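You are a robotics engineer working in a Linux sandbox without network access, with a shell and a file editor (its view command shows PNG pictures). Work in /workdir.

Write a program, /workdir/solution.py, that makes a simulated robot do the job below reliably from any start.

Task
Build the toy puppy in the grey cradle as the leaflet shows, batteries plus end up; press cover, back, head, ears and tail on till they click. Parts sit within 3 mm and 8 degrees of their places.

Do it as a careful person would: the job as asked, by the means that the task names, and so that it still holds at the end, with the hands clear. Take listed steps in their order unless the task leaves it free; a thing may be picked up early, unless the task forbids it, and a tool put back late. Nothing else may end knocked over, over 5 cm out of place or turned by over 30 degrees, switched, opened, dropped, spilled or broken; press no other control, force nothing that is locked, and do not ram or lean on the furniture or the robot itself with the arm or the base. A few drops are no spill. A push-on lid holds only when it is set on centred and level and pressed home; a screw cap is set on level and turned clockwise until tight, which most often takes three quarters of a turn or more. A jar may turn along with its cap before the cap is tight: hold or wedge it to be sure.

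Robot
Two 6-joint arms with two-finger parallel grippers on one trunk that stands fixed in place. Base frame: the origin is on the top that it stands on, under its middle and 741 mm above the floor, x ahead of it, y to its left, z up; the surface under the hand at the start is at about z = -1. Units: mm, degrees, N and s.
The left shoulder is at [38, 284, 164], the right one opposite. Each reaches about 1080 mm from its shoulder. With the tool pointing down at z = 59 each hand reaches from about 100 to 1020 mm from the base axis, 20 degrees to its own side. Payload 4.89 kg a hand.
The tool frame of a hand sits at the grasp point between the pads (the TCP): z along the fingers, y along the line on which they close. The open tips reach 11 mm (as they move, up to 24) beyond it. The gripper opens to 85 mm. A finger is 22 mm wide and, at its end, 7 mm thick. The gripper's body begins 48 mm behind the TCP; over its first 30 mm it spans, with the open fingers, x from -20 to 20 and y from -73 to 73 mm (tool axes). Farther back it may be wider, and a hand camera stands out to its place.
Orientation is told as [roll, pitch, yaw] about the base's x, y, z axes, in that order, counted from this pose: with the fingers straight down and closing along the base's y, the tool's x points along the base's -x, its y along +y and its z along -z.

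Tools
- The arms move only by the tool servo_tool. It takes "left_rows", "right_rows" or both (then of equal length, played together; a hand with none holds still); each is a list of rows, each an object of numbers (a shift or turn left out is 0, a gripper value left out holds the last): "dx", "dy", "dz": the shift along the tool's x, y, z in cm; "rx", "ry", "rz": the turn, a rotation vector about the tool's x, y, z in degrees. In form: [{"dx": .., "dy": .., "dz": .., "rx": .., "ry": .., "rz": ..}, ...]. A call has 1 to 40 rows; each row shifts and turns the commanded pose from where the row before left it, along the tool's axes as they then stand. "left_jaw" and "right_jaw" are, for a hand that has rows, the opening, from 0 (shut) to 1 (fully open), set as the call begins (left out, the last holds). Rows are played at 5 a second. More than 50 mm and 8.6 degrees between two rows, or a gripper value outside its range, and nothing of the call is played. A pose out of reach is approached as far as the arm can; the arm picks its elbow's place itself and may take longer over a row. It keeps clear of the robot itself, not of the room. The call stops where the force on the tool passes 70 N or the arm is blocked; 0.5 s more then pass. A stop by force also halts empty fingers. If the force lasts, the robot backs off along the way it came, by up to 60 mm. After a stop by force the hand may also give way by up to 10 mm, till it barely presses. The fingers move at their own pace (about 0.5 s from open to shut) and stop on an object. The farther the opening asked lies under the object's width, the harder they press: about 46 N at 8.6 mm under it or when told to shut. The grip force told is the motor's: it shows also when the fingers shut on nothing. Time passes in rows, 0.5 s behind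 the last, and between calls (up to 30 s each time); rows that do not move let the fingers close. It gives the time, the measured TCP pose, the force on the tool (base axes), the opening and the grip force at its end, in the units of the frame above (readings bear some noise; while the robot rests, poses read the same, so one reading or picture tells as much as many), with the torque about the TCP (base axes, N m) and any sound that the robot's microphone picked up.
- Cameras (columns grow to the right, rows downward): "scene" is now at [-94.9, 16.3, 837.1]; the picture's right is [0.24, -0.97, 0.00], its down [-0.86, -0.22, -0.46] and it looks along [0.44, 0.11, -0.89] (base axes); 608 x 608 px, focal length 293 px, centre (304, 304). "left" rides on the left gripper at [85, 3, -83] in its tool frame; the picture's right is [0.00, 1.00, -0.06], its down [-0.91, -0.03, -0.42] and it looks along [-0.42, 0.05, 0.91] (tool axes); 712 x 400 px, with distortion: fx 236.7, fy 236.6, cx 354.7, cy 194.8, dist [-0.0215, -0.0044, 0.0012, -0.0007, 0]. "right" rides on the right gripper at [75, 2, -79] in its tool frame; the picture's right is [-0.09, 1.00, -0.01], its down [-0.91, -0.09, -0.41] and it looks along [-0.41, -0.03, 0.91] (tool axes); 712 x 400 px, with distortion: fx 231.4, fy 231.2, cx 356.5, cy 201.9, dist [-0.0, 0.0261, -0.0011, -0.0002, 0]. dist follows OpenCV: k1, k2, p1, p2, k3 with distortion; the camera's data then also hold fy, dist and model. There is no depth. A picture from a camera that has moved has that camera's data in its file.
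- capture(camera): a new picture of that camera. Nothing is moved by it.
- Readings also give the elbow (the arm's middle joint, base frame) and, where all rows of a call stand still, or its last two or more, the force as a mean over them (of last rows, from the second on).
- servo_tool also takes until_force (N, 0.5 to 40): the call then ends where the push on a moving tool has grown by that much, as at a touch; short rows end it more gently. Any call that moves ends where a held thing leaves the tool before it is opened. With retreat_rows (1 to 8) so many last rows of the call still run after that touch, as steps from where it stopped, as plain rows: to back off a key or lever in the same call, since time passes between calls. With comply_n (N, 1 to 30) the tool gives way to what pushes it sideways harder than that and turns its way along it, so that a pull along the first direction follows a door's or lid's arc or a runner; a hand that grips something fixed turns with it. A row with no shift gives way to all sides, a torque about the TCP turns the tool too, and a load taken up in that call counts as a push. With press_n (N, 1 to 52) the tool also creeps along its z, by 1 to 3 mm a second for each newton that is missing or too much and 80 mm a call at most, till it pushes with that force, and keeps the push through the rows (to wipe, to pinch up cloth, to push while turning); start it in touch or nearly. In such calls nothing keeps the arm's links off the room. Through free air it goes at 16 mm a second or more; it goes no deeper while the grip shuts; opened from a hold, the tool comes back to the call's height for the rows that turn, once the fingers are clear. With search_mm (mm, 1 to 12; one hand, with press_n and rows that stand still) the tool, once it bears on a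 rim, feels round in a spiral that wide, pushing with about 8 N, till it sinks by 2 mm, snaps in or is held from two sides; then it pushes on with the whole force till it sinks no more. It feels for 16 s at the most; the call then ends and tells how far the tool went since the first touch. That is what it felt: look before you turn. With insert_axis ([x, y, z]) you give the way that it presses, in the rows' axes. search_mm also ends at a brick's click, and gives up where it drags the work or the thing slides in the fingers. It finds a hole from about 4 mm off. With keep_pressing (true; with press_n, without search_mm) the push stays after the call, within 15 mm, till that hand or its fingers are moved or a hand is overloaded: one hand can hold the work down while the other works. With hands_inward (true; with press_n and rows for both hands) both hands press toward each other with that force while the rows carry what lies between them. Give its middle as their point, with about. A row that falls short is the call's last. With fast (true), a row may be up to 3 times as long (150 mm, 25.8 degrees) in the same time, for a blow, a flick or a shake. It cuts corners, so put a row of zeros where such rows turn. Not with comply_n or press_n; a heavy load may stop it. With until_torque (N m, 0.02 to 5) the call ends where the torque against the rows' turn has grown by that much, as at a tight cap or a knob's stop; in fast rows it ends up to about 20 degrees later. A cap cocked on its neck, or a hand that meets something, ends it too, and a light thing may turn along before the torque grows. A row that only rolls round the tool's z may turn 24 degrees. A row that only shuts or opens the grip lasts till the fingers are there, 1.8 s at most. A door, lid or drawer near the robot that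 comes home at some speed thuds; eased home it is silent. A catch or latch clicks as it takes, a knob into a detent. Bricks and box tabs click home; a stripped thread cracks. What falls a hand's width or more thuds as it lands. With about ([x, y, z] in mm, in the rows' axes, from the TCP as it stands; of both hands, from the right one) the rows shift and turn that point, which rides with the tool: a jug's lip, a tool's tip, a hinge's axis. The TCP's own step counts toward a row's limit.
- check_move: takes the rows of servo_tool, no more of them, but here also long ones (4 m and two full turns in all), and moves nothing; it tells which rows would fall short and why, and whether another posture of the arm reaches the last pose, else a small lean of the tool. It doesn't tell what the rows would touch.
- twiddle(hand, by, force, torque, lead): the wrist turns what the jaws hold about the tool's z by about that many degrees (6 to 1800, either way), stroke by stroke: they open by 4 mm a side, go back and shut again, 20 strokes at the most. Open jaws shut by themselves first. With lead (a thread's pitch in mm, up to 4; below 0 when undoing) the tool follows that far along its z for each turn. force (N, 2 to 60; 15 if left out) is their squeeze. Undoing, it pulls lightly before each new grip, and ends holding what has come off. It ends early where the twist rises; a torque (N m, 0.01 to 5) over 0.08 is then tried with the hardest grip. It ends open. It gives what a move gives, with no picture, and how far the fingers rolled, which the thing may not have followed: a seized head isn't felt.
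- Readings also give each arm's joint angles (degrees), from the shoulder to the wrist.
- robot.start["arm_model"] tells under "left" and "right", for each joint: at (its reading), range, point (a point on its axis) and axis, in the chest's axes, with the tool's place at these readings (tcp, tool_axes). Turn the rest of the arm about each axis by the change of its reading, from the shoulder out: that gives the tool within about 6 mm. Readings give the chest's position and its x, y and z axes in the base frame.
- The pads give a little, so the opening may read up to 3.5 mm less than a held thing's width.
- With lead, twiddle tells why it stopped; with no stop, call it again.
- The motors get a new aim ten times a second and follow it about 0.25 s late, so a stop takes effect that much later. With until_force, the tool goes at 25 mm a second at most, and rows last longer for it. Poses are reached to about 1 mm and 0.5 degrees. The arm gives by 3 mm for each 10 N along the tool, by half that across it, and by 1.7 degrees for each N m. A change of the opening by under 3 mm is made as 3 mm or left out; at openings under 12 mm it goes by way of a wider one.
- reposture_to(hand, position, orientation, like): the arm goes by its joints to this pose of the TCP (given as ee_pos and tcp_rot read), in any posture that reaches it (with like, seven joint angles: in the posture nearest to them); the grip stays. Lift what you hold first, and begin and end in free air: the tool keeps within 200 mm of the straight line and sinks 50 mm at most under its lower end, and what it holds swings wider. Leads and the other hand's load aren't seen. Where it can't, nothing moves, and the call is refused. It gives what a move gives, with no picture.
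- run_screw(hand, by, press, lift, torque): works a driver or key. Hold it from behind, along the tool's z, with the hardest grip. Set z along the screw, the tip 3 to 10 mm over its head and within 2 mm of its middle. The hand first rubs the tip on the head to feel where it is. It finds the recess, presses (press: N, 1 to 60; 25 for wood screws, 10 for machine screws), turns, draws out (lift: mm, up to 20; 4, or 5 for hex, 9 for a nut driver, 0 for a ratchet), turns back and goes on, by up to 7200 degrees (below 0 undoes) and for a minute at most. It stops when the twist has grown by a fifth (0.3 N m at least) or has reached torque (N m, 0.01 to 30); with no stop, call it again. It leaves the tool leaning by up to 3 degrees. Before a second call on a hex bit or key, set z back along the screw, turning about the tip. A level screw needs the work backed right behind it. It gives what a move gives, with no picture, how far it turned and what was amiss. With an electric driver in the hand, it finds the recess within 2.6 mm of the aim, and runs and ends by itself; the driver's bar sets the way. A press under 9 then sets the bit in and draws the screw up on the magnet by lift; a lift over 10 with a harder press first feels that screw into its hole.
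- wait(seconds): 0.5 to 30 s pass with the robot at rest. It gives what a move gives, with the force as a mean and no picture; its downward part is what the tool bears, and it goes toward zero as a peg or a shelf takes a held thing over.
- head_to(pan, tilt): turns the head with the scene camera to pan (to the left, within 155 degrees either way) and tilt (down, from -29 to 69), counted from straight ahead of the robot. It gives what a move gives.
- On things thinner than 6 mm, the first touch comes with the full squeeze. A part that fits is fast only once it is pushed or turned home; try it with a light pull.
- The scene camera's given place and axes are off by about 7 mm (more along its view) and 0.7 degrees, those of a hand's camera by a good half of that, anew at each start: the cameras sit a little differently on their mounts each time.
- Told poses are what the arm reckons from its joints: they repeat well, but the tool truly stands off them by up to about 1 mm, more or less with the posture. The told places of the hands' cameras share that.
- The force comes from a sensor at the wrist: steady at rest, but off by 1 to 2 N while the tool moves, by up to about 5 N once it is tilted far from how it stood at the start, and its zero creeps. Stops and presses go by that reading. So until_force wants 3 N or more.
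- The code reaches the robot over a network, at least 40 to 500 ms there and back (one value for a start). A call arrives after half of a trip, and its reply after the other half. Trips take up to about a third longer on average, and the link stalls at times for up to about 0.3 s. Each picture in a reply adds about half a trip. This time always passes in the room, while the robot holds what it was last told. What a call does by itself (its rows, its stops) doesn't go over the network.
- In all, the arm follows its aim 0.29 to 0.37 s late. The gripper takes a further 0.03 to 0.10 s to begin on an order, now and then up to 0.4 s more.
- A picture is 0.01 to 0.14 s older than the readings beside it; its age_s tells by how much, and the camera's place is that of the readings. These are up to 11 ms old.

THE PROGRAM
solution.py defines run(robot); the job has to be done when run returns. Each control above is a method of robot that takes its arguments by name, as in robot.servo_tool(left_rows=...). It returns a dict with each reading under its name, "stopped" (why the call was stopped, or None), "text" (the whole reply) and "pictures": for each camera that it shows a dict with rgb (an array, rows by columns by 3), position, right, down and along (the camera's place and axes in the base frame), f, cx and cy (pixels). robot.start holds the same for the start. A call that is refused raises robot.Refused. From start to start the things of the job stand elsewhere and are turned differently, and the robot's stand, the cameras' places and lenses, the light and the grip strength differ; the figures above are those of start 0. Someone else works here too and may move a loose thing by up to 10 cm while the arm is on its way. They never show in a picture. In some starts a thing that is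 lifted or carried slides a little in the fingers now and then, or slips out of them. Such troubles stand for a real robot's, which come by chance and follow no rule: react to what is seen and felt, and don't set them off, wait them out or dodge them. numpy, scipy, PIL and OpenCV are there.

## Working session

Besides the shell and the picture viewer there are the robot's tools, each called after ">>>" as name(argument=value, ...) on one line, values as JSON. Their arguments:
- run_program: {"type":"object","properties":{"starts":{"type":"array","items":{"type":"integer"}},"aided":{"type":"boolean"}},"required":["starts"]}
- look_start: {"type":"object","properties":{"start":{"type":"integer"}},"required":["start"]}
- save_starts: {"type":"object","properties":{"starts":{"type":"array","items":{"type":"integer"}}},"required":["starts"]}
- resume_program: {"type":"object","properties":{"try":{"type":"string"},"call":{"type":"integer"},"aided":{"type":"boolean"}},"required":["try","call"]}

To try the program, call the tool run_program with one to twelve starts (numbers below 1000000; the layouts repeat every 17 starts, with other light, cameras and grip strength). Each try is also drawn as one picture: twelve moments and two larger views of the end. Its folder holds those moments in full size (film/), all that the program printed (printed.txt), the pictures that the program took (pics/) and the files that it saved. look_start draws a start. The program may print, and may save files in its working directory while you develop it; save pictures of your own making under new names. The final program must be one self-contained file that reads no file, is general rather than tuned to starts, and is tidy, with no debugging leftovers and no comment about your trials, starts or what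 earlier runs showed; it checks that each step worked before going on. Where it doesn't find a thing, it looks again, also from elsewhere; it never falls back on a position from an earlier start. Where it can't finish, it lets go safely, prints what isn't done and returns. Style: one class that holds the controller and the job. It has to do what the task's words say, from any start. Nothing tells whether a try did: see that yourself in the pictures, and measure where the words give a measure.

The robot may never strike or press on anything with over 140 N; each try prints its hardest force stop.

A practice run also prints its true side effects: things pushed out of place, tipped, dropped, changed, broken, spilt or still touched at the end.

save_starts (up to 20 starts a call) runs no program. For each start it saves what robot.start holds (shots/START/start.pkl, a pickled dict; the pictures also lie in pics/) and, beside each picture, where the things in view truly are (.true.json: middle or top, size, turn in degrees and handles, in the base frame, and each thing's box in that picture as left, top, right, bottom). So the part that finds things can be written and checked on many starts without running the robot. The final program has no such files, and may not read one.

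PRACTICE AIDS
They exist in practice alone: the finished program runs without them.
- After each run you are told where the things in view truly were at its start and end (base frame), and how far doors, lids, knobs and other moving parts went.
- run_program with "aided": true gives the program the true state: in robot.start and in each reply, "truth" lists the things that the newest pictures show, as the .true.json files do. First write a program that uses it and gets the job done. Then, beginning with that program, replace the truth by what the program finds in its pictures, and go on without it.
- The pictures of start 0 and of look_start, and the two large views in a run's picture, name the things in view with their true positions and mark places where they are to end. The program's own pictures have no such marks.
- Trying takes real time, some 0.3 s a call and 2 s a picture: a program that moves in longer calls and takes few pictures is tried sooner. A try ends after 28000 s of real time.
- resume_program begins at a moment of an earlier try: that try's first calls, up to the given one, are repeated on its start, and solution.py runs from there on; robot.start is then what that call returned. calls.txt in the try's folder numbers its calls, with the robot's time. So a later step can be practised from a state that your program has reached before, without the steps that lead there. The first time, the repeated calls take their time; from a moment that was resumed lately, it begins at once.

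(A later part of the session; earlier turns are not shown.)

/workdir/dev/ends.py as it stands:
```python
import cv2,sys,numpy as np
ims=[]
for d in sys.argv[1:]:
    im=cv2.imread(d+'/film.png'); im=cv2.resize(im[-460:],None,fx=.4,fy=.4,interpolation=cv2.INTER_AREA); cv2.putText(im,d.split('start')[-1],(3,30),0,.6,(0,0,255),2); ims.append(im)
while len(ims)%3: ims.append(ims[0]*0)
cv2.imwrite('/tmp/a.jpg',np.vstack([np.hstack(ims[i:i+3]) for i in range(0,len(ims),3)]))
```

>>> run_program(starts=[3059,3060,3061,3062,3063,3064,3065,3066,3067,3068,3069,3070])

```text
start 3059: the program ran to its end; ended at 1101 s after 458 calls; force stops 0; side effects: none; picture: runs/067_start3059/film.png
truly, at the start (base frame, mm): belly shell middle [226.0, 416.0, 24.0], turned -79.0 degrees; tested gearbox middle [313.0, 373.0, 44.0], turned 12.0 degrees; green battery middle [322.0, -103.0, 29.0], turned 66.0 degrees; green battery middle [352.0, -120.0, 29.0], turned -57.0 degrees; left leg middle [174.0, -86.0, 43.0], turned 45.0 degrees; left leg middle [259.0, -83.0, 43.0], turned 84.0 degrees; right leg middle [162.0, -185.0, 43.0], turned 175.0 degrees; right leg middle [225.0, -177.0, 43.0], turned -129.0 degrees; red collar middle [345.0, -271.0, 7.0], turned 76.0 degrees; battery cover middle [355.0, -192.0, 13.0], turned -136.0 degrees; back shell middle [371.0, 481.0, 47.0], turned 106.0 degrees; puppy head middle [287.0, 507.0, 30.0], turned 115.0 degrees; brown ear middle [157.0, -263.0, 18.0], turned -12.0 degrees; brown ear middle [208.0, -223.0, 18.0], turned -80.0 degrees; puppy tail middle [271.0, -232.0, 27.0], turned 58.0 degrees
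truly, at the end (base frame, mm): belly shell middle [291.0, 123.0, 71.0], turned -87.0 degrees; left leg middle [251.0, 180.0, 48.0], turned -87.0 degrees; left leg middle [258.0, 69.0, 48.0], turned -87.0 degrees; right leg middle [325.0, 184.0, 48.0], turned -87.0 degrees; right leg middle [331.0, 73.0, 48.0], turned -87.0 degrees; red collar middle [288.0, 182.0, 153.0], turned -72.0 degrees; back shell middle [291.0, 123.0, 126.0], turned -87.0 degrees; puppy head middle [287.0, 194.0, 186.0], turned -87.0 degrees; brown ear middle [302.0, 179.0, 222.0], turned -87.0 degrees; brown ear middle [275.0, 178.0, 223.0], turned -87.0 degrees; puppy tail middle [295.0, 56.0, 173.0], turned -87.0 degrees; body tray middle [304.0, 443.0, 4.0], turned -71.0 degrees
The puppy is built.

start 3060: the program ran to its end; ended at 1159 s after 489 calls; force stops 0; side effects: none; picture: runs/067_start3060/film.png
truly, at the start (base frame, mm): belly shell middle [232.0, 371.0, 23.0], turned -77.0 degrees; tested gearbox middle [334.0, 317.0, 41.0], turned 20.0 degrees; green battery middle [435.0, -95.0, 27.0], turned 139.0 degrees; green battery middle [464.0, -125.0, 27.0], turned -83.0 degrees; left leg middle [285.0, -132.0, 40.0], turned 111.0 degrees; left leg middle [295.0, -203.0, 40.0], turned 118.0 degrees; right leg middle [348.0, -90.0, 40.0], turned 12.0 degrees; right leg middle [363.0, -178.0, 40.0], turned -113.0 degrees; red collar middle [442.0, -252.0, 8.0], turned 98.0 degrees; battery cover middle [432.0, -200.0, 13.0], turned 13.0 degrees; back shell middle [394.0, 412.0, 44.0], turned 112.0 degrees; puppy head middle [289.0, 448.0, 28.0], turned -28.0 degrees; brown ear middle [286.0, -241.0, 18.0], turned -28.0 degrees; brown ear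 middle [331.0, -273.0, 18.0], turned -121.0 degrees; puppy tail middle [377.0, -268.0, 26.0], turned 137.0 degrees; puppy leaflet middle [636.0, 19.0, 127.0], turned -92.0 degrees
truly, at the end (base frame, mm): belly shell middle [303.0, 78.0, 66.0], turned -91.0 degrees; left leg middle [270.0, 32.0, 44.0], turned -92.0 degrees; left leg middle [271.0, 133.0, 44.0], turned -91.0 degrees; right leg middle [336.0, 31.0, 44.0], turned -91.0 degrees; right leg middle [337.0, 132.0, 44.0], turned -91.0 degrees; red collar middle [303.0, 132.0, 139.0], turned -113.0 degrees; back shell middle [303.0, 78.0, 115.0], turned -91.0 degrees; puppy head middle [304.0, 142.0, 169.0], turned -91.0 degrees; brown ear middle [317.0, 128.0, 202.0], turned -90.0 degrees; brown ear middle [291.0, 129.0, 202.0], turned 90.0 degrees; puppy tail middle [303.0, 17.0, 157.0], turned -92.0 degrees; body tray middle [319.0, 375.0, 6.0], turned -70.0 degrees
belly: the head beside it has been moved; trying again
belly: the left hand did not get to its place; trying again
The puppy is built.

start 3061: the program ran to its end; ended at 1076 s after 462 calls; force stops 0; side effects: none; picture: runs/067_start3061/film.png
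truly, at the start (base frame, mm): belly shell middle [315.0, 422.0, 18.0], turned 58.0 degrees; tested gearbox middle [356.0, 340.0, 38.0], turned 169.0 degrees; green battery middle [360.0, -125.0, 23.0], turned 165.0 degrees; green battery middle [348.0, -183.0, 23.0], turned -156.0 degrees; left leg middle [308.0, -260.0, 37.0], turned -135.0 degrees; left leg middle [246.0, -320.0, 37.0], turned 14.0 degrees; right leg middle [266.0, -213.0, 37.0], turned -23.0 degrees; right leg middle [204.0, -250.0, 37.0], turned 124.0 degrees; red collar middle [469.0, -262.0, 1.0], turned 176.0 degrees; battery cover middle [387.0, -205.0, 6.0], turned -102.0 degrees; back shell middle [452.0, 329.0, 41.0], turned 54.0 degrees; puppy head middle [437.0, 431.0, 24.0], turned -153.0 degrees; brown ear middle [301.0, -392.0, 12.0], turned 79.0 degrees; brown ear middle [372.0, -341.0, 12.0], turned 34.0 degrees; puppy tail middle [380.0, -292.0, 21.0], turned -118.0 degrees; puppy leaflet middle [660.0, 32.0, 119.0], turned -101.0 degrees
truly, at the end (base frame, mm): belly shell middle [332.0, 66.0, 66.0], turned -96.0 degrees; left leg middle [301.0, 129.0, 42.0], turned -96.0 degrees; left leg middle [289.0, 17.0, 42.0], turned -96.0 degrees; right leg middle [363.0, 9.0, 42.0], turned -96.0 degrees; right leg middle [375.0, 121.0, 42.0], turned -96.0 degrees; back shell middle [332.0, 66.0, 122.0], turned -96.0 degrees; puppy head middle [340.0, 137.0, 182.0], turned -96.0 degrees; brown ear middle [352.0, 120.0, 219.0], turned 84.0 degrees; brown ear middle [324.0, 123.0, 219.0], turned -95.0 degrees; puppy tail middle [324.0, -2.0, 169.0], turned -97.0 degrees; body tray middle [383.0, 376.0, -2.0], turned -124.0 degrees
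The puppy is built.

start 3062: the program ran to its end; ended at 1227 s after 500 calls; force stops 0; side effects: none; picture: runs/067_start3062/film.png
truly, at the start (base frame, mm): belly shell middle [216.0, 340.0, 15.0], turned 90.0 degrees; tested gearbox middle [310.0, 245.0, 34.0], turned 3.0 degrees; green battery middle [444.0, -174.0, 19.0], turned 83.0 degrees; green battery middle [447.0, -212.0, 19.0], turned 99.0 degrees; left leg middle [234.0, -211.0, 33.0], turned 142.0 degrees; left leg middle [271.0, -279.0, 33.0], turned -2.0 degrees; right leg middle [319.0, -197.0, 33.0], turned -178.0 degrees; right leg middle [322.0, -281.0, 33.0], turned -168.0 degrees; red collar middle [429.0, -348.0, 0.0], turned -133.0 degrees; battery cover middle [440.0, -278.0, 5.0], turned -67.0 degrees; back shell middle [384.0, 331.0, 36.0], turned 79.0 degrees; puppy head middle [303.0, 408.0, 20.0], turned 115.0 degrees; brown ear middle [250.0, -349.0, 9.0], turned 20.0 degrees; brown ear middle [286.0, -346.0, 9.0], turned -91.0 degrees; puppy tail middle [380.0, -364.0, 18.0], turned -22.0 degrees; puppy leaflet middle [632.0, 5.0, 132.0], turned -79.0 degrees
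truly, at the end (base frame, mm): belly shell middle [322.0, 23.0, 58.0], turned -84.0 degrees; left leg middle [282.0, 74.0, 36.0], turned -84.0 degrees; left leg middle [293.0, -28.0, 37.0], turned -84.0 degrees; right leg middle [361.0, -20.0, 36.0], turned -83.0 degrees; red collar middle [317.0, 77.0, 133.0], turned 2.0 degrees; back shell middle [322.0, 23.0, 109.0], turned -84.0 degrees; puppy head middle [315.0, 88.0, 164.0], turned -83.0 degrees; brown ear middle [329.0, 76.0, 197.0], turned -81.0 degrees; brown ear middle [304.0, 72.0, 197.0], turned -83.0 degrees; puppy tail middle [328.0, -39.0, 152.0], turned -84.0 degrees; body tray middle [310.0, 325.0, -3.0], turned -91.0 degrees
The puppy is built.

start 3063: the program ran to its end; ended at 1232 s after 494 calls; force stops 0; side effects: none; picture: runs/067_start3063/film.png
truly, at the start (base frame, mm): belly shell middle [278.0, 450.0, 23.0], turned 82.0 degrees; tested gearbox middle [337.0, 361.0, 42.0], turned -19.0 degrees; green battery middle [387.0, -126.0, 28.0], turned -164.0 degrees; green battery middle [374.0, -167.0, 28.0], turned 42.0 degrees; left leg middle [302.0, -225.0, 41.0], turned -179.0 degrees; left leg middle [243.0, -231.0, 41.0], turned 42.0 degrees; right leg middle [298.0, -152.0, 41.0], turned 151.0 degrees; right leg middle [206.0, -171.0, 41.0], turned 49.0 degrees; red collar middle [407.0, -295.0, 8.0], turned 78.0 degrees; battery cover middle [394.0, -235.0, 13.0], turned 131.0 degrees; back shell middle [427.0, 384.0, 44.0], turned -103.0 degrees; puppy head middle [357.0, 466.0, 29.0], turned -66.0 degrees; brown ear middle [203.0, -305.0, 18.0], turned 72.0 degrees; brown ear middle [249.0, -282.0, 18.0], turned 135.0 degrees; puppy tail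 middle [319.0, -310.0, 26.0], turned 73.0 degrees; puppy leaflet middle [625.0, 32.0, 136.0], turned -100.0 degrees
truly, at the end (base frame, mm): belly shell middle [334.0, 110.0, 67.0], turned -91.0 degrees; left leg middle [301.0, 166.0, 45.0], turned -91.0 degrees; left leg middle [299.0, 63.0, 45.0], turned -92.0 degrees; right leg middle [368.0, 61.0, 45.0], turned -93.0 degrees; right leg middle [370.0, 164.0, 45.0], turned -92.0 degrees; red collar middle [335.0, 165.0, 143.0], turned 96.0 degrees; back shell middle [334.0, 110.0, 118.0], turned -91.0 degrees; puppy head middle [335.0, 175.0, 173.0], turned -91.0 degrees; brown ear middle [348.0, 161.0, 207.0], turned 90.0 degrees; brown ear middle [322.0, 161.0, 207.0], turned -92.0 degrees; puppy tail middle [333.0, 47.0, 161.0], turned -90.0 degrees; body tray middle [344.0, 413.0, 5.0], turned -109.0 degrees
collar: the fingers did not close on it as they should; trying again
The puppy is built.

start 3064: the program ran to its end; ended at 1090 s after 461 calls; force stops 0; side effects: none; picture: runs/067_start3064/film.png
truly, at the start (base frame, mm): belly shell middle [274.0, -425.0, 20.0], turned 89.0 degrees; tested gearbox middle [346.0, -484.0, 39.0], turned 3.0 degrees; green battery middle [295.0, 347.0, 25.0], turned 55.0 degrees; green battery middle [319.0, 300.0, 25.0], turned -136.0 degrees; left leg middle [163.0, 284.0, 38.0], turned -171.0 degrees; left leg middle [189.0, 196.0, 38.0], turned 113.0 degrees; right leg middle [216.0, 293.0, 38.0], turned 92.0 degrees; right leg middle [246.0, 240.0, 38.0], turned 146.0 degrees; red collar middle [380.0, 163.0, 5.0], turned -148.0 degrees; battery cover middle [349.0, 220.0, 10.0], turned 69.0 degrees; back shell middle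 [429.0, -412.0, 42.0], turned -95.0 degrees; puppy head middle [357.0, -350.0, 26.0], turned -105.0 degrees; brown ear middle [203.0, 107.0, 15.0], turned -22.0 degrees; brown ear middle [268.0, 140.0, 15.0], turned -125.0 degrees; puppy tail middle [309.0, 190.0, 23.0], turned -117.0 degrees; body tray middle [348.0, -426.0, 3.0], turned -89.0 degrees
truly, at the end (base frame, mm): belly shell middle [310.0, -84.0, 64.0], turned -85.0 degrees; left leg middle [280.0, -135.0, 42.0], turned -84.0 degrees; left leg middle [271.0, -33.0, 42.0], turned -85.0 degrees; right leg middle [348.0, -129.0, 42.0], turned -85.0 degrees; right leg middle [339.0, -27.0, 42.0], turned -85.0 degrees; red collar middle [305.0, -31.0, 139.0], turned 128.0 degrees; back shell middle [310.0, -84.0, 114.0], turned -85.0 degrees; puppy head middle [305.0, -20.0, 169.0], turned -85.0 degrees; brown ear middle [319.0, -33.0, 203.0], turned -85.0 degrees; brown ear middle [293.0, -35.0, 203.0], turned -84.0 degrees; puppy tail middle [316.0, -146.0, 157.0], turned -85.0 degrees; body tray middle [348.0, -426.0, 3.0], turned -89.0 degrees
The puppy is built.

start 3065: the program ran to its end; ended at 1050 s after 457 calls; force stops 0; side effects: none; picture: runs/067_start3065/film.png
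truly, at the start (base frame, mm): belly shell middle [229.0, 354.0, 20.0], turned 81.0 degrees; tested gearbox middle [303.0, 288.0, 39.0], turned 165.0 degrees; green battery middle [433.0, -120.0, 24.0], turned 35.0 degrees; green battery middle [437.0, -163.0, 24.0], turned 139.0 degrees; left leg middle [371.0, -181.0, 38.0], turned -134.0 degrees; left leg middle [282.0, -219.0, 38.0], turned 147.0 degrees; right leg middle [368.0, -121.0, 38.0], turned 9.0 degrees; right leg middle [297.0, -122.0, 38.0], turned -121.0 degrees; red collar middle [443.0, -301.0, 4.0], turned -118.0 degrees; battery cover middle [451.0, -215.0, 9.0], turned -11.0 degrees; back shell middle [384.0, 325.0, 42.0], turned -93.0 degrees; puppy head middle [315.0, 399.0, 25.0], turned 87.0 degrees; brown ear middle [288.0, -279.0, 14.0], turned -21.0 degrees; brown ear middle [353.0, -267.0, 14.0], turned -56.0 degrees; puppy tail middle [394.0, -263.0, 23.0], turned -83.0 degrees; puppy leaflet middle [620.0, 35.0, 118.0], turned -87.0 degrees
truly, at the end (base frame, mm): belly shell middle [272.0, 58.0, 66.0], turned -83.0 degrees; left leg middle [243.0, 3.0, 43.0], turned -83.0 degrees; left leg middle [230.0, 111.0, 43.0], turned -84.0 degrees; right leg middle [314.0, 12.0, 43.0], turned -83.0 degrees; right leg middle [302.0, 119.0, 43.0], turned -85.0 degrees; red collar middle [266.0, 114.0, 145.0], turned -21.0 degrees; back shell middle [272.0, 58.0, 119.0], turned -83.0 degrees; puppy head middle [265.0, 126.0, 177.0], turned -84.0 degrees; brown ear middle [280.0, 113.0, 212.0], turned 97.0 degrees; brown ear middle [253.0, 110.0, 213.0], turned 98.0 degrees; puppy tail middle [280.0, -7.0, 164.0], turned -83.0 degrees; body tray middle [307.0, 343.0, 1.0], turned -92.0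 degrees
The puppy is built.

start 3066: the program ran to its end; ended at 1089 s after 454 calls; force stops 0; side effects: none; picture: runs/067_start3066/film.png
truly, at the start (base frame, mm): belly shell middle [233.0, -436.0, 23.0], turned 108.0 degrees; tested gearbox middle [320.0, -467.0, 42.0], turned 10.0 degrees; green battery middle [304.0, 257.0, 28.0], turned -75.0 degrees; green battery middle [329.0, 212.0, 28.0], turned 153.0 degrees; left leg middle [149.0, 210.0, 41.0], turned 98.0 degrees; left leg middle [242.0, 171.0, 41.0], turned -25.0 degrees; right leg middle [219.0, 249.0, 41.0], turned -155.0 degrees; right leg middle [186.0, 113.0, 41.0], turned -59.0 degrees; red collar middle [391.0, 113.0, 7.0], turned -160.0 degrees; battery cover middle [367.0, 175.0, 12.0], turned 47.0 degrees; back shell middle [388.0, -412.0, 45.0], turned 95.0 degrees; puppy head middle [286.0, -335.0, 29.0], turned 161.0 degrees; brown ear middle [194.0, 38.0, 17.0], turned -137.0 degrees; brown ear middle [232.0, 64.0, 17.0], turned 154.0 degrees; puppy tail middle [300.0, 93.0, 26.0], turned 55.0 degrees; puppy leaflet middle [634.0, -121.0, 123.0], turned -90.0 degrees
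truly, at the end (base frame, mm): belly shell middle [309.0, -135.0, 68.0], turned -95.0 degrees; left leg middle [278.0, -75.0, 46.0], turned -94.0 degrees; left leg middle [270.0, -181.0, 46.0], turned -95.0 degrees; right leg middle [349.0, -80.0, 46.0], turned -94.0 degrees; right leg middle [341.0, -186.0, 46.0], turned -94.0 degrees; red collar middle [313.0, -80.0, 146.0], turned -174.0 degrees; back shell middle [309.0, -135.0, 121.0], turned -95.0 degrees; puppy head middle [315.0, -67.0, 178.0], turned -94.0 degrees; brown ear middle [327.0, -83.0, 212.0], turned -93.0 degrees; brown ear middle [301.0, -81.0, 212.0], turned 86.0 degrees; puppy tail middle [304.0, -199.0, 165.0], turned -96.0 degrees; body tray middle [303.0, -422.0, 5.0], turned -83.0 degrees
The puppy is built.

start 3067: the program ran to its end; ended at 1127 s after 464 calls; force stops 0; side effects: none; picture: runs/067_start3067/film.png
truly, at the start (base frame, mm): belly shell middle [115.0, -205.0, 20.0], turned 97.0 degrees; tested gearbox middle [218.0, -258.0, 40.0], turned 11.0 degrees; green battery middle [423.0, 536.0, 25.0], turned -116.0 degrees; green battery middle [433.0, 454.0, 25.0], turned 12.0 degrees; left leg middle [262.0, 515.0, 39.0], turned -28.0 degrees; left leg middle [235.0, 463.0, 39.0], turned 74.0 degrees; right leg middle [335.0, 520.0, 39.0], turned -51.0 degrees; right leg middle [342.0, 434.0, 39.0], turned 9.0 degrees; red collar middle [424.0, 335.0, 3.0], turned -149.0 degrees; battery cover middle [415.0, 410.0, 9.0], turned -136.0 degrees; back shell middle [322.0, -191.0, 43.0], turned 88.0 degrees; puppy head middle [210.0, -121.0, 26.0], turned -82.0 degrees; brown ear middle [255.0, 361.0, 14.0], turned -172.0 degrees; brown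 ear middle [300.0, 375.0, 14.0], turned -176.0 degrees; puppy tail middle [345.0, 366.0, 23.0], turned 164.0 degrees; puppy leaflet middle [625.0, 212.0, 125.0], turned -94.0 degrees
truly, at the end (base frame, mm): belly shell middle [292.0, 127.0, 67.0], turned -92.0 degrees; left leg middle [253.0, 76.0, 44.0], turned -92.0 degrees; left leg middle [257.0, 187.0, 44.0], turned -92.0 degrees; right leg middle [330.0, 184.0, 44.0], turned -92.0 degrees; right leg middle [326.0, 74.0, 44.0], turned -91.0 degrees; red collar middle [294.0, 185.0, 149.0], turned 179.0 degrees; back shell middle [292.0, 127.0, 122.0], turned -92.0 degrees; puppy head middle [294.0, 197.0, 182.0], turned -92.0 degrees; brown ear middle [308.0, 182.0, 218.0], turned 88.0 degrees; brown ear middle [280.0, 182.0, 218.0], turned -92.0 degrees; puppy tail middle [289.0, 59.0, 168.0], turned -93.0 degrees; limb tray middle [343.0, 433.0, 0.0], turned -93.0 degrees
The puppy is built.

start 3068: the program ran to its end; ended at 1233 s after 471 calls; force stops 0; side effects: none; picture: runs/067_start3068/film.png
truly, at the start (base frame, mm): belly shell middle [249.0, -395.0, 21.0], turned 88.0 degrees; tested gearbox middle [337.0, -462.0, 41.0], turned -33.0 degrees; green battery middle [436.0, 298.0, 26.0], turned -48.0 degrees; green battery middle [397.0, 226.0, 26.0], turned -57.0 degrees; left leg middle [313.0, 254.0, 39.0], turned -9.0 degrees; left leg middle [351.0, 297.0, 39.0], turned 35.0 degrees; right leg middle [273.0, 286.0, 39.0], turned -112.0 degrees; right leg middle [305.0, 359.0, 39.0], turned -180.0 degrees; red collar middle [357.0, 106.0, 5.0], turned 68.0 degrees; battery cover middle [412.0, 181.0, 10.0], turned -102.0 degrees; back shell middle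 [421.0, -414.0, 43.0], turned 83.0 degrees; puppy head middle [331.0, -329.0, 27.0], turned 124.0 degrees; brown ear middle [201.0, 254.0, 15.0], turned -144.0 degrees; brown ear middle [263.0, 192.0, 15.0], turned 178.0 degrees; puppy tail middle [303.0, 159.0, 24.0], turned -75.0 degrees; puppy leaflet middle [614.0, -204.0, 124.0], turned -83.0 degrees
truly, at the end (base frame, mm): belly shell middle [326.0, -83.0, 66.0], turned -89.0 degrees; left leg middle [291.0, -134.0, 44.0], turned -87.0 degrees; left leg middle [289.0, -27.0, 44.0], turned -88.0 degrees; right leg middle [362.0, -132.0, 44.0], turned -89.0 degrees; right leg middle [360.0, -26.0, 44.0], turned -89.0 degrees; red collar middle [324.0, -26.0, 144.0], turned 139.0 degrees; back shell middle [326.0, -83.0, 119.0], turned -89.0 degrees; puppy head middle [324.0, -15.0, 176.0], turned -88.0 degrees; brown ear middle [338.0, -30.0, 211.0], turned -88.0 degrees; brown ear middle [311.0, -30.0, 211.0], turned 92.0 degrees; puppy tail middle [327.0, -148.0, 164.0], turned -89.0 degrees; body tray middle [337.0, -407.0, 3.0], turned -95.0 degrees
The puppy is built.

start 3069: the program ran to its end; ended at 1065 s after 465 calls; force stops 0; side effects: none; picture: runs/067_start3069/film.png
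truly, at the start (base frame, mm): belly shell middle [262.0, 311.0, 21.0], turned 102.0 degrees; tested gearbox middle [361.0, 249.0, 38.0], turned -128.0 degrees; green battery middle [425.0, -113.0, 25.0], turned 135.0 degrees; green battery middle [419.0, -164.0, 25.0], turned -140.0 degrees; left leg middle [345.0, -115.0, 37.0], turned 142.0 degrees; left leg middle [324.0, -218.0, 37.0], turned 69.0 degrees; right leg middle [247.0, -152.0, 37.0], turned -139.0 degrees; right leg middle [228.0, -220.0, 37.0], turned 131.0 degrees; red collar middle [423.0, -307.0, 6.0], turned -90.0 degrees; battery cover middle [444.0, -234.0, 11.0], turned -144.0 degrees; back shell middle [412.0, 351.0, 41.0], turned 107.0 degrees; puppy head middle [316.0, 420.0, 26.0], turned 172.0 degrees; brown ear middle [214.0, -284.0, 16.0], turned -165.0 degrees; brown ear middle [312.0, -260.0, 16.0], turned 7.0 degrees; puppy tail middle [364.0, -265.0, 24.0], turned 52.0 degrees; puppy leaflet middle [608.0, -94.0, 121.0], turned -85.0 degrees
truly, at the end (base frame, mm): belly shell middle [300.0, 26.0, 61.0], turned -88.0 degrees; left leg middle [270.0, -20.0, 41.0], turned -88.0 degrees; left leg middle [266.0, 76.0, 41.0], turned -87.0 degrees; right leg middle [334.0, -18.0, 41.0], turned -88.0 degrees; right leg middle [330.0, 79.0, 41.0], turned -88.0 degrees; back shell middle [300.0, 26.0, 110.0], turned -87.0 degrees; puppy head middle [298.0, 88.0, 162.0], turned -87.0 degrees; brown ear middle [311.0, 75.0, 193.0], turned -87.0 degrees; brown ear middle [286.0, 74.0, 194.0], turned -87.0 degrees; puppy tail middle [303.0, -33.0, 150.0], turned -88.0 degrees; body tray middle [340.0, 327.0, 4.0], turned -69.0 degrees
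The puppy is built.

start 3070: the program ran to its end; ended at 1219 s after 488 calls; force stops 0; side effects: none; picture: runs/067_start3070/film.png
truly, at the start (base frame, mm): belly shell middle [149.0, 191.0, 18.0], turned 90.0 degrees; tested gearbox middle [247.0, 161.0, 38.0], turned -144.0 degrees; green battery middle [459.0, -337.0, 23.0], turned -142.0 degrees; green battery middle [423.0, -380.0, 23.0], turned -106.0 degrees; left leg middle [352.0, -384.0, 37.0], turned -102.0 degrees; left leg middle [228.0, -358.0, 37.0], turned 144.0 degrees; right leg middle [378.0, -307.0, 37.0], turned -79.0 degrees; right leg middle [281.0, -292.0, 37.0], turned -86.0 degrees; red collar middle [364.0, -501.0, 1.0], turned 17.0 degrees; battery cover middle [418.0, -438.0, 7.0], turned 99.0 degrees; back shell middle [337.0, 202.0, 41.0], turned 103.0 degrees; puppy head middle [243.0, 294.0, 24.0], turned -154.0 degrees; brown ear middle [209.0, -429.0, 12.0], turned 9.0 degrees; brown ear middle [254.0, -458.0, 12.0], turned 6.0 degrees; puppy tail middle [323.0, -460.0, 21.0], turned -69.0 degrees; puppy leaflet middle [632.0, -135.0, 129.0], turned -90.0 degrees
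truly, at the end (base frame, mm): belly shell middle [310.0, -81.0, 66.0], turned -88.0 degrees; left leg middle [271.0, -23.0, 42.0], turned -88.0 degrees; left leg middle [275.0, -135.0, 42.0], turned -88.0 degrees; right leg middle [345.0, -21.0, 42.0], turned -88.0 degrees; right leg middle [349.0, -133.0, 42.0], turned -88.0 degrees; red collar middle [307.0, -22.0, 148.0], turned 145.0 degrees; back shell middle [310.0, -81.0, 121.0], turned -88.0 degrees; puppy head middle [308.0, -10.0, 181.0], turned -89.0 degrees; brown ear middle [323.0, -25.0, 218.0], turned -88.0 degrees; brown ear middle [295.0, -26.0, 218.0], turned -88.0 degrees; puppy tail middle [312.0, -149.0, 168.0], turned -89.0 degrees; limb tray middle [328.0, -397.0, -2.0], turned -114.0 degrees
The puppy is built.
```

```bash
cd /workdir; cmp solution.py dev/final_v4.py && echo same; ls runs | tail -3; python3 dev/ends.py runs/067_*; wc solution.py
```

```text
same
067_start3068
067_start3069
067_start3070
  1978  12566 102029 solution.py
```

View /tmp/a.jpg

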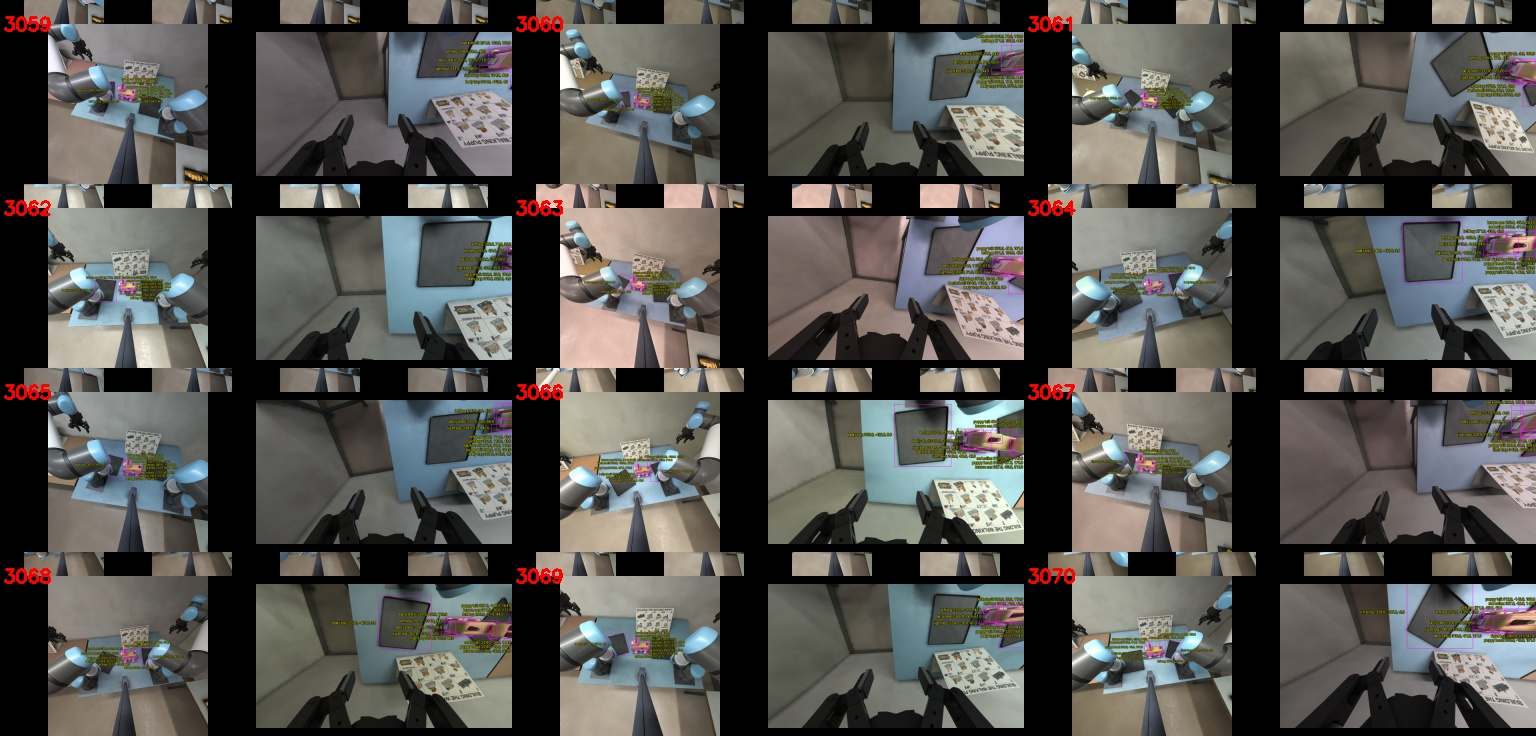

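```bash
cd /workdir; for d in runs/067_*; do echo "== $d"; cat $d/printed.txt | cut -c1-220; done; ls runs/067_start3060; sed -n 1,60p solution.py; grep -n "open(\|truth\|imwrite\|pickle\|np.save\|^class \|^def " solution.py
```

```text
== runs/067_start3059
The puppy is built.
== runs/067_start3060
belly: the head beside it has been moved; trying again
belly: the left hand did not get to its place; trying again
The puppy is built.
== runs/067_start3061
The puppy is built.
== runs/067_start3062
The puppy is built.
== runs/067_start3063
collar: the fingers did not close on it as they should; trying again
The puppy is built.
== runs/067_start3064
The puppy is built.
== runs/067_start3065
The puppy is built.
== runs/067_start3066
The puppy is built.
== runs/067_start3067
The puppy is built.
== runs/067_start3068
The puppy is built.
== runs/067_start3069
The puppy is built.
== runs/067_start3070
The puppy is built.
calls.txt
film
film.png
pics
printed.txt
solution.py
"""Builds the toy puppy in its cradle.

Every part has a small mesh model. The hand cameras are calibrated on the cradle and on
the fingers; parts are found by matching the models' colours and edges in the pictures.
Each part is looked at again before it is gripped, measured in the fingers, lined up with
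its seat, put in by feel and checked by camera before the next one is fetched.
Lengths are in mm, angles in degrees, poses are 4 x 4 matrices.
"""
import itertools
from collections import Counter
from contextlib import suppress
from types import SimpleNamespace as Record

import cv2
import numpy as np
from numpy.linalg import inv, norm
from scipy.spatial import KDTree
from scipy.spatial.distance import cdist
from scipy.spatial.transform import Rotation


# ---------------------------------------------------------------------------- geometry

def shift(x=0.0, y=0.0, z=0.0):
    pose = np.eye(4)
    pose[:3, 3] = x, y, z
    return pose


def turn(x=0.0, y=0.0, z=0.0):
    """The turn by a rotation vector."""
    pose = np.eye(4)
    pose[:3, :3] = cv2.Rodrigues(np.radians([x, y, z]))[0]
    return pose


def twist(six):
    return shift(*six[:3]) @ turn(*six[3:6])


def about(pivot, six):
    """The motion that shifts and turns along and about the axes of a pivot."""
    return pivot @ twist(six) @ inv(pivot)


def nudged(pose, six):
    """A pose shifted along the outer axes and turned about its own origin."""
    return shift(*pose[:3, 3]) @ twist(six) @ attitude(pose)


def attitude(pose):
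    return shift(*-pose[:3, 3]) @ pose


def rotation_vector(pose):
    return Rotation.from_matrix(pose[:3, :3]).as_rotvec(degrees=True)


def carry(pose, points):
    return np.asarray(points) @ pose[:3, :3].T + pose[:3, 3]
24:def shift(x=0.0, y=0.0, z=0.0):
30:def turn(x=0.0, y=0.0, z=0.0):
37:def twist(six):
41:def about(pivot, six):
46:def nudged(pose, six):
51:def attitude(pose):
55:def rotation_vector(pose):
59:def carry(pose, points):
63:def unit(vectors):
67:def wrap(angle):
71:def heading(pose):
75:def swing(start, end):
84:def loft(rings, colours, ends=(True, True)):
104:def rectangle(x0, x1, y0, y1, z):
108:def rounded(a, b, radius, z, steps=5):
115:def oval(a, b, z, x=0.0, y=0.0, power=2.0, steps=20):
121:def placed(pose, solid):
126:def paired(*solids):
131:def box(x0, x1, y0, y1, z0, z1, colour):
135:def spindle(profile, colours, x=0.0, y=0.0, steps=20, ends=(True, True)):
139:def slab(profile, ys, colours):
144:def disc(x, z, radius, y0, y1, colour, steps=16):
148:def peg(x, y, a, b, z0, z1, chamfer, lead):
153:def bead(x, y, z):
158:def cradle_solids():
168:def belly_solids():
184:def gearbox_solids():
204:def battery_solids():
209:def cover_solids():
214:def leg_solids(inward):
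225:def back_solids():
234:def tail_solids():
239:def collar_solids():
244:def head_solids():
255:def ear_solids():
269:def make_mesh(solids, scale=1.0):
294:def make_meshes(scale):
303:def standing(mesh, rest):
308:def copy_at(thing, pose):
312:def middle_of(thing):
322:def other(hand):
326:def tip_reach(opening):
331:def finger_solids(opening):
341:def gripper_solids(opening):
351:def hand_boxes(opening, closed):
363:def box_gap(pose, boxes, points):
370:def box_bottom(pose, boxes):
374:def spheres(*capsules):
384:def sphere_gap(these, those):
388:def posture(hand, tool):
421:def load_gap(hand, tool, mesh, pose, beside):
428:def swung_to(hand, tool, x, y):
435:def lean_and_yaw(tool):
440:def leg_of_path(hand, start, goal, stride):
459:def path_through(hand, stations, stride):
463:def rows_along(start, poses):
471:def camera_pose(picture):
478:def project(view, points):
489:def in_frame(view, points, pixels):
495:def read(image, pixels, method=cv2.INTER_LINEAR):
500:def facing(mesh, seen):
506:def ray_depths(triangles, rays):
517:def unhidden(view, points, others, across=0.0):
528:def outline(view, mesh, seen, others=(), spacing=3.0):
554:def edge_candidates(view, line, reach):
571:def fit_edges(items, seen, spread, reaches=(6, 3, 2)):
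606:def mount_by_fingers(view):
625:def clearance_map(points):
632:def read_map(values, points):
636:def edge_map(views, height):
652:def outline_votes(edges, corners, yaw):
665:def frame_of(a, b):
670:def best_cell(votes, allowed=True):
675:def find_cradle(views):
694:def stretch(x, y=None, z=None):
698:def find_trays(views, cradle):
712:def make_tray(pose, half):
718:def fit_tray(tray, views, parts=()):
735:def find_leaflet(views, cradle):
756:def tones_of(colours):
760:def likeness(tones, paints):
770:def colour_votes(views, mesh, pose, offsets):
788:def surface_tones(view, mesh, others, seen):
799:def guess_poses(views, mesh, rest, places, turns, most):
828:def grips(points, depths, ways, width, penalty=0.0):
834:def kind(period, entry, match, holds, spare=(), crown=None, outward=0, rim=None):
846:def leg_kind(outward):
901:def rests(name, mesh):
915:def fits_round(hold, part):
920:def squared(hold, pose):
926:def upright(pose):
930:def leeway(part, sideways, upward, tilt, yaw):
936:def turns_of(name, mesh, rest):
951:def rest_pose(hand):
955:def stow_poses(hand):
962:def viewpoint(point, distance, azimuth, elevation, low=10):
968:def favourite(fits, lead):
973:def agree(first, second):
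979:def distinct(fits):
988:class PuppyBuilder:
1977:def run(robot):
```

```bash
cd /workdir; head -5 runs/067_start3060/calls.txt | cut -c1-250; wc -l runs/067_start306[03]/calls.txt; grep -n -i "stop\|block\|short\|refus\|thud\|left the\|slip" runs/067_start3060/calls.txt | cut -c1-260 | head -30; echo ----; grep -n -i "block\|short\|refus\|thud\|left the\|slip" runs/067_start3063/calls.txt | cut -c1-260 | head; echo ---; grep -n -B22 -A4 "did not get to its place" solution.py; grep -n -B25 -A6 "did not close on it" solution.py
```

```text
1 0.9 s servo_tool
2 2.9 s servo_tool
3 4.0 s servo_tool
4 6.2 s servo_tool
5 6.3 s capture
  489 runs/067_start3060/calls.txt
  494 runs/067_start3063/calls.txt
  983 total
----
---
1118-        low, high = sorted((start[2, 3], goal[2, 3]))
1119-        for drift, level, lean, detour in itertools.product((0, 25, 50, 80) if self.held else (0,),
1120-                                                            np.arange(low, high + 260, 20), (1, 0), (False, True)):
1121-            over = [shift(*pose[:2, 3], max(level, pose[2, 3])) @ turn(*(lean - 1) * lean_and_yaw(pose)[0])
1122-                    @ attitude(pose) for pose in (shift(drift) @ start, goal)]
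1123-            if detour:
1124-                over[1:1] = [swung_to(hand, pose, 370, 200 * HANDS[hand]) for pose in over]
1125-            rise = path_through(hand, [start, over[0]], 10) if drift else []
1126-            if (all(self.room(pose, boxes, obstacles) > 18 for pose in over + path_through(hand, over, 20))
1127-                    and all(self.room(pose, boxes, obstacles) > 6 for pose in rise)):
1128-                path = path_through(hand, [start, over[0], *over, over[-1], goal], 20 if drift else 40)
1129-                if self.passable(hand, path):
1130-                    return path
1131-        return None
1132-
1133-    def travel(self, hand, goal, opening=None):
1134-        """Takes a hand through free air to a pose; tells whether it arrived."""
1135-        path = self.route(hand, goal)
1136-        return path is not None and self.play(hand, path, opening)
1137-
1138-    def go(self, hand, goal, opening=None):
1139-        if not self.travel(hand, goal, opening):
1140:            raise RuntimeError(f'the {hand} hand did not get to its place')
1141-
1142-    def lift(self, hand, **options):
1143-        """Raises a hand clear of everything; tells whether nothing held it back."""
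1144-        goal = self.clear_above(self.aim[hand], self.own_boxes(hand))
1658-                if fit.exposed and fit.match < 0.55:
1659-                    self.spot = middle_of(thing)
1660-                    self.forget(thing)
1661-                    raise RuntimeError(f'the {thing.kind} beside it has been moved')
1662-
1663-    def pick(self, plan):
1664-        hand, hold, part = plan.hand, plan.hold, plan.part
1665-        self.spot = middle_of(part)
1666-        self.failed_grips.append(part.pose @ hold.tool)
1667-        self.make_way(hand, plan.stow)
1668-        self.go(hand, self.clear_above(part.pose @ hold.tool, self.own_boxes(hand)), 76)
1669-        view = self.look(hand)
1670-        self.confirm(view, part, 60)
1671-        self.confirm_neighbours(view, part)
1672-        goal = part.pose @ hold.tool
1673-        self.move(hand, shift(z=(self.aim[hand] - goal)[2, 3] - 4) @ goal, opening=plan.opening)
1674-        if not self.move(hand, goal, 5, until_force=5):
1675-            self.forget(part)
1676-            raise RuntimeError('the fingers met something on their way down')
1677-        self.confirm(self.look(hand), part, 0)
1678-        self.play(hand, [self.aim[hand]] * 2, hold.width - 1)  # the pads meet it gently before they squeeze
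1679-        self.play(hand, [self.aim[hand]] * 4, 0)
1680-        self.forget(part)
1681-        if not -6 < self.opening(hand) - hold.width < 3:
1682-            self.move(hand, self.aim[hand], opening=plan.opening)
1683:            raise RuntimeError('the fingers did not close on it as they should')
1684-        self.held = Record(hand=hand, part=part, pose=squared(hold, inv(self.tool(hand)) @ part.pose), hold=hold,
1685-                           shaken=False, stuck_at=np.inf)
1686-        if not self.move(hand, shift(z=12) @ self.aim[hand], 5, until_force=20):
1687-            self.let_go(plan.opening)
1688-            raise RuntimeError('it is stuck')
1689-        self.lift(hand)
```

```bash
cd /workdir; sed -n 1,70p runs/067_start3060/calls.txt | cut -c1-200; ls runs/067_start3060/pics | grep -v json | head -40 | tr '\n' ' '
```

```text
1 0.9 s servo_tool
2 2.9 s servo_tool
3 4.0 s servo_tool
4 6.2 s servo_tool
5 6.3 s capture
6 6.4 s capture
7 14.4 s servo_tool
8 18.3 s servo_tool
9 18.4 s capture
10 22.7 s servo_tool
11 22.8 s capture
12 25.8 s servo_tool
13 25.9 s capture
14 29.9 s servo_tool
15 30.0 s capture
16 34.4 s servo_tool
17 39.6 s servo_tool
18 39.7 s capture
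19 43.9 s servo_tool
20 44.0 s capture
21 47.1 s servo_tool
22 47.2 s capture
23 51.2 s servo_tool
24 51.3 s capture
25 60.0 s servo_tool
26 64.5 s servo_tool
27 64.6 s capture
28 69.3 s servo_tool
29 69.4 s capture
30 72.0 s servo_tool
31 72.1 s capture
32 77.3 s servo_tool
33 77.4 s capture
34 82.3 s servo_tool
35 86.8 s servo_tool
36 86.9 s capture
37 91.5 s servo_tool
38 91.6 s capture
39 94.3 s servo_tool
40 94.4 s capture
41 99.0 s servo_tool
42 99.1 s capture
43 133.9 s servo_tool
44 138.7 s servo_tool
45 138.8 s capture
46 144.4 s servo_tool
47 149.5 s servo_tool
48 149.6 s capture
49 154.3 s servo_tool
50 154.4 s capture
51 157.4 s servo_tool
52 157.5 s capture
53 166.4 s servo_tool
54 167.8 s servo_tool
55 167.9 s capture
56 201.4 s servo_tool
57 205.8 s servo_tool
58 212.2 s servo_tool
59 216.2 s servo_tool
60 216.3 s capture
61 220.9 s servo_tool
62 221.0 s capture
63 224.8 s servo_tool
64 224.9 s capture
65 233.6 s servo_tool
66 233.7 s capture
67 243.8 s servo_tool
68 243.9 s capture
69 246.2 s servo_tool
70 248.7 s servo_tool
000_left.png 000_right.png 000_scene.png 006_left.png 007_right.png 011_left.png 014_left.png 016_left.png 019_left.png 023_right.png 025_right.png 028_right.png 030_right.png 034_left.png 037_left.png 039_left.png 042_left.png 046_right.png 048_right.png 051_right.png 053_right.png 057_left.png 061_left.png 064_left.png 066_left.png 070_left.png 077_left.png 079_left.png 082_left.png 084_left.png 087_left.png 090_left.png 095_left.png 098_left.png 100_left.png 103_right.png 112_left.png 113_right.png 116_left.png 119_left.png 
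```

```bash
cd /workdir; python3 - <<'E'
import cv2,glob,os,numpy as np
def sheet(fs,out,cols=4,w=480):
    ims=[]
    for f in fs:
        im=cv2.resize(cv2.imread(f),(w,int(w*400/712)),interpolation=cv2.INTER_AREA)
        cv2.putText(im,os.path.basename(f),(4,16),0,0.5,(0,0,255),2); ims.append(im)
    while len(ims)%cols: ims.append(ims[0]*0)
    cv2.imwrite(out,np.vstack([np.hstack(ims[i:i+cols]) for i in range(0,len(ims),cols)]))
fs=sorted(f for f in glob.glob('runs/067_start3060/pics/*.png') if 'scene' not in f)
sheet([f for f in fs if os.path.basename(f)[:3] in ('034','039','057','061','064','066','070','077')],'/tmp/b.jpg')
fs=sorted(f for f in glob.glob('runs/067_start3063/pics/*.png') if 'scene' not in f)
print(len(fs))
sheet(fs[-50:-25],'/tmp/c.jpg',5,384)
E
```

```text
153
```

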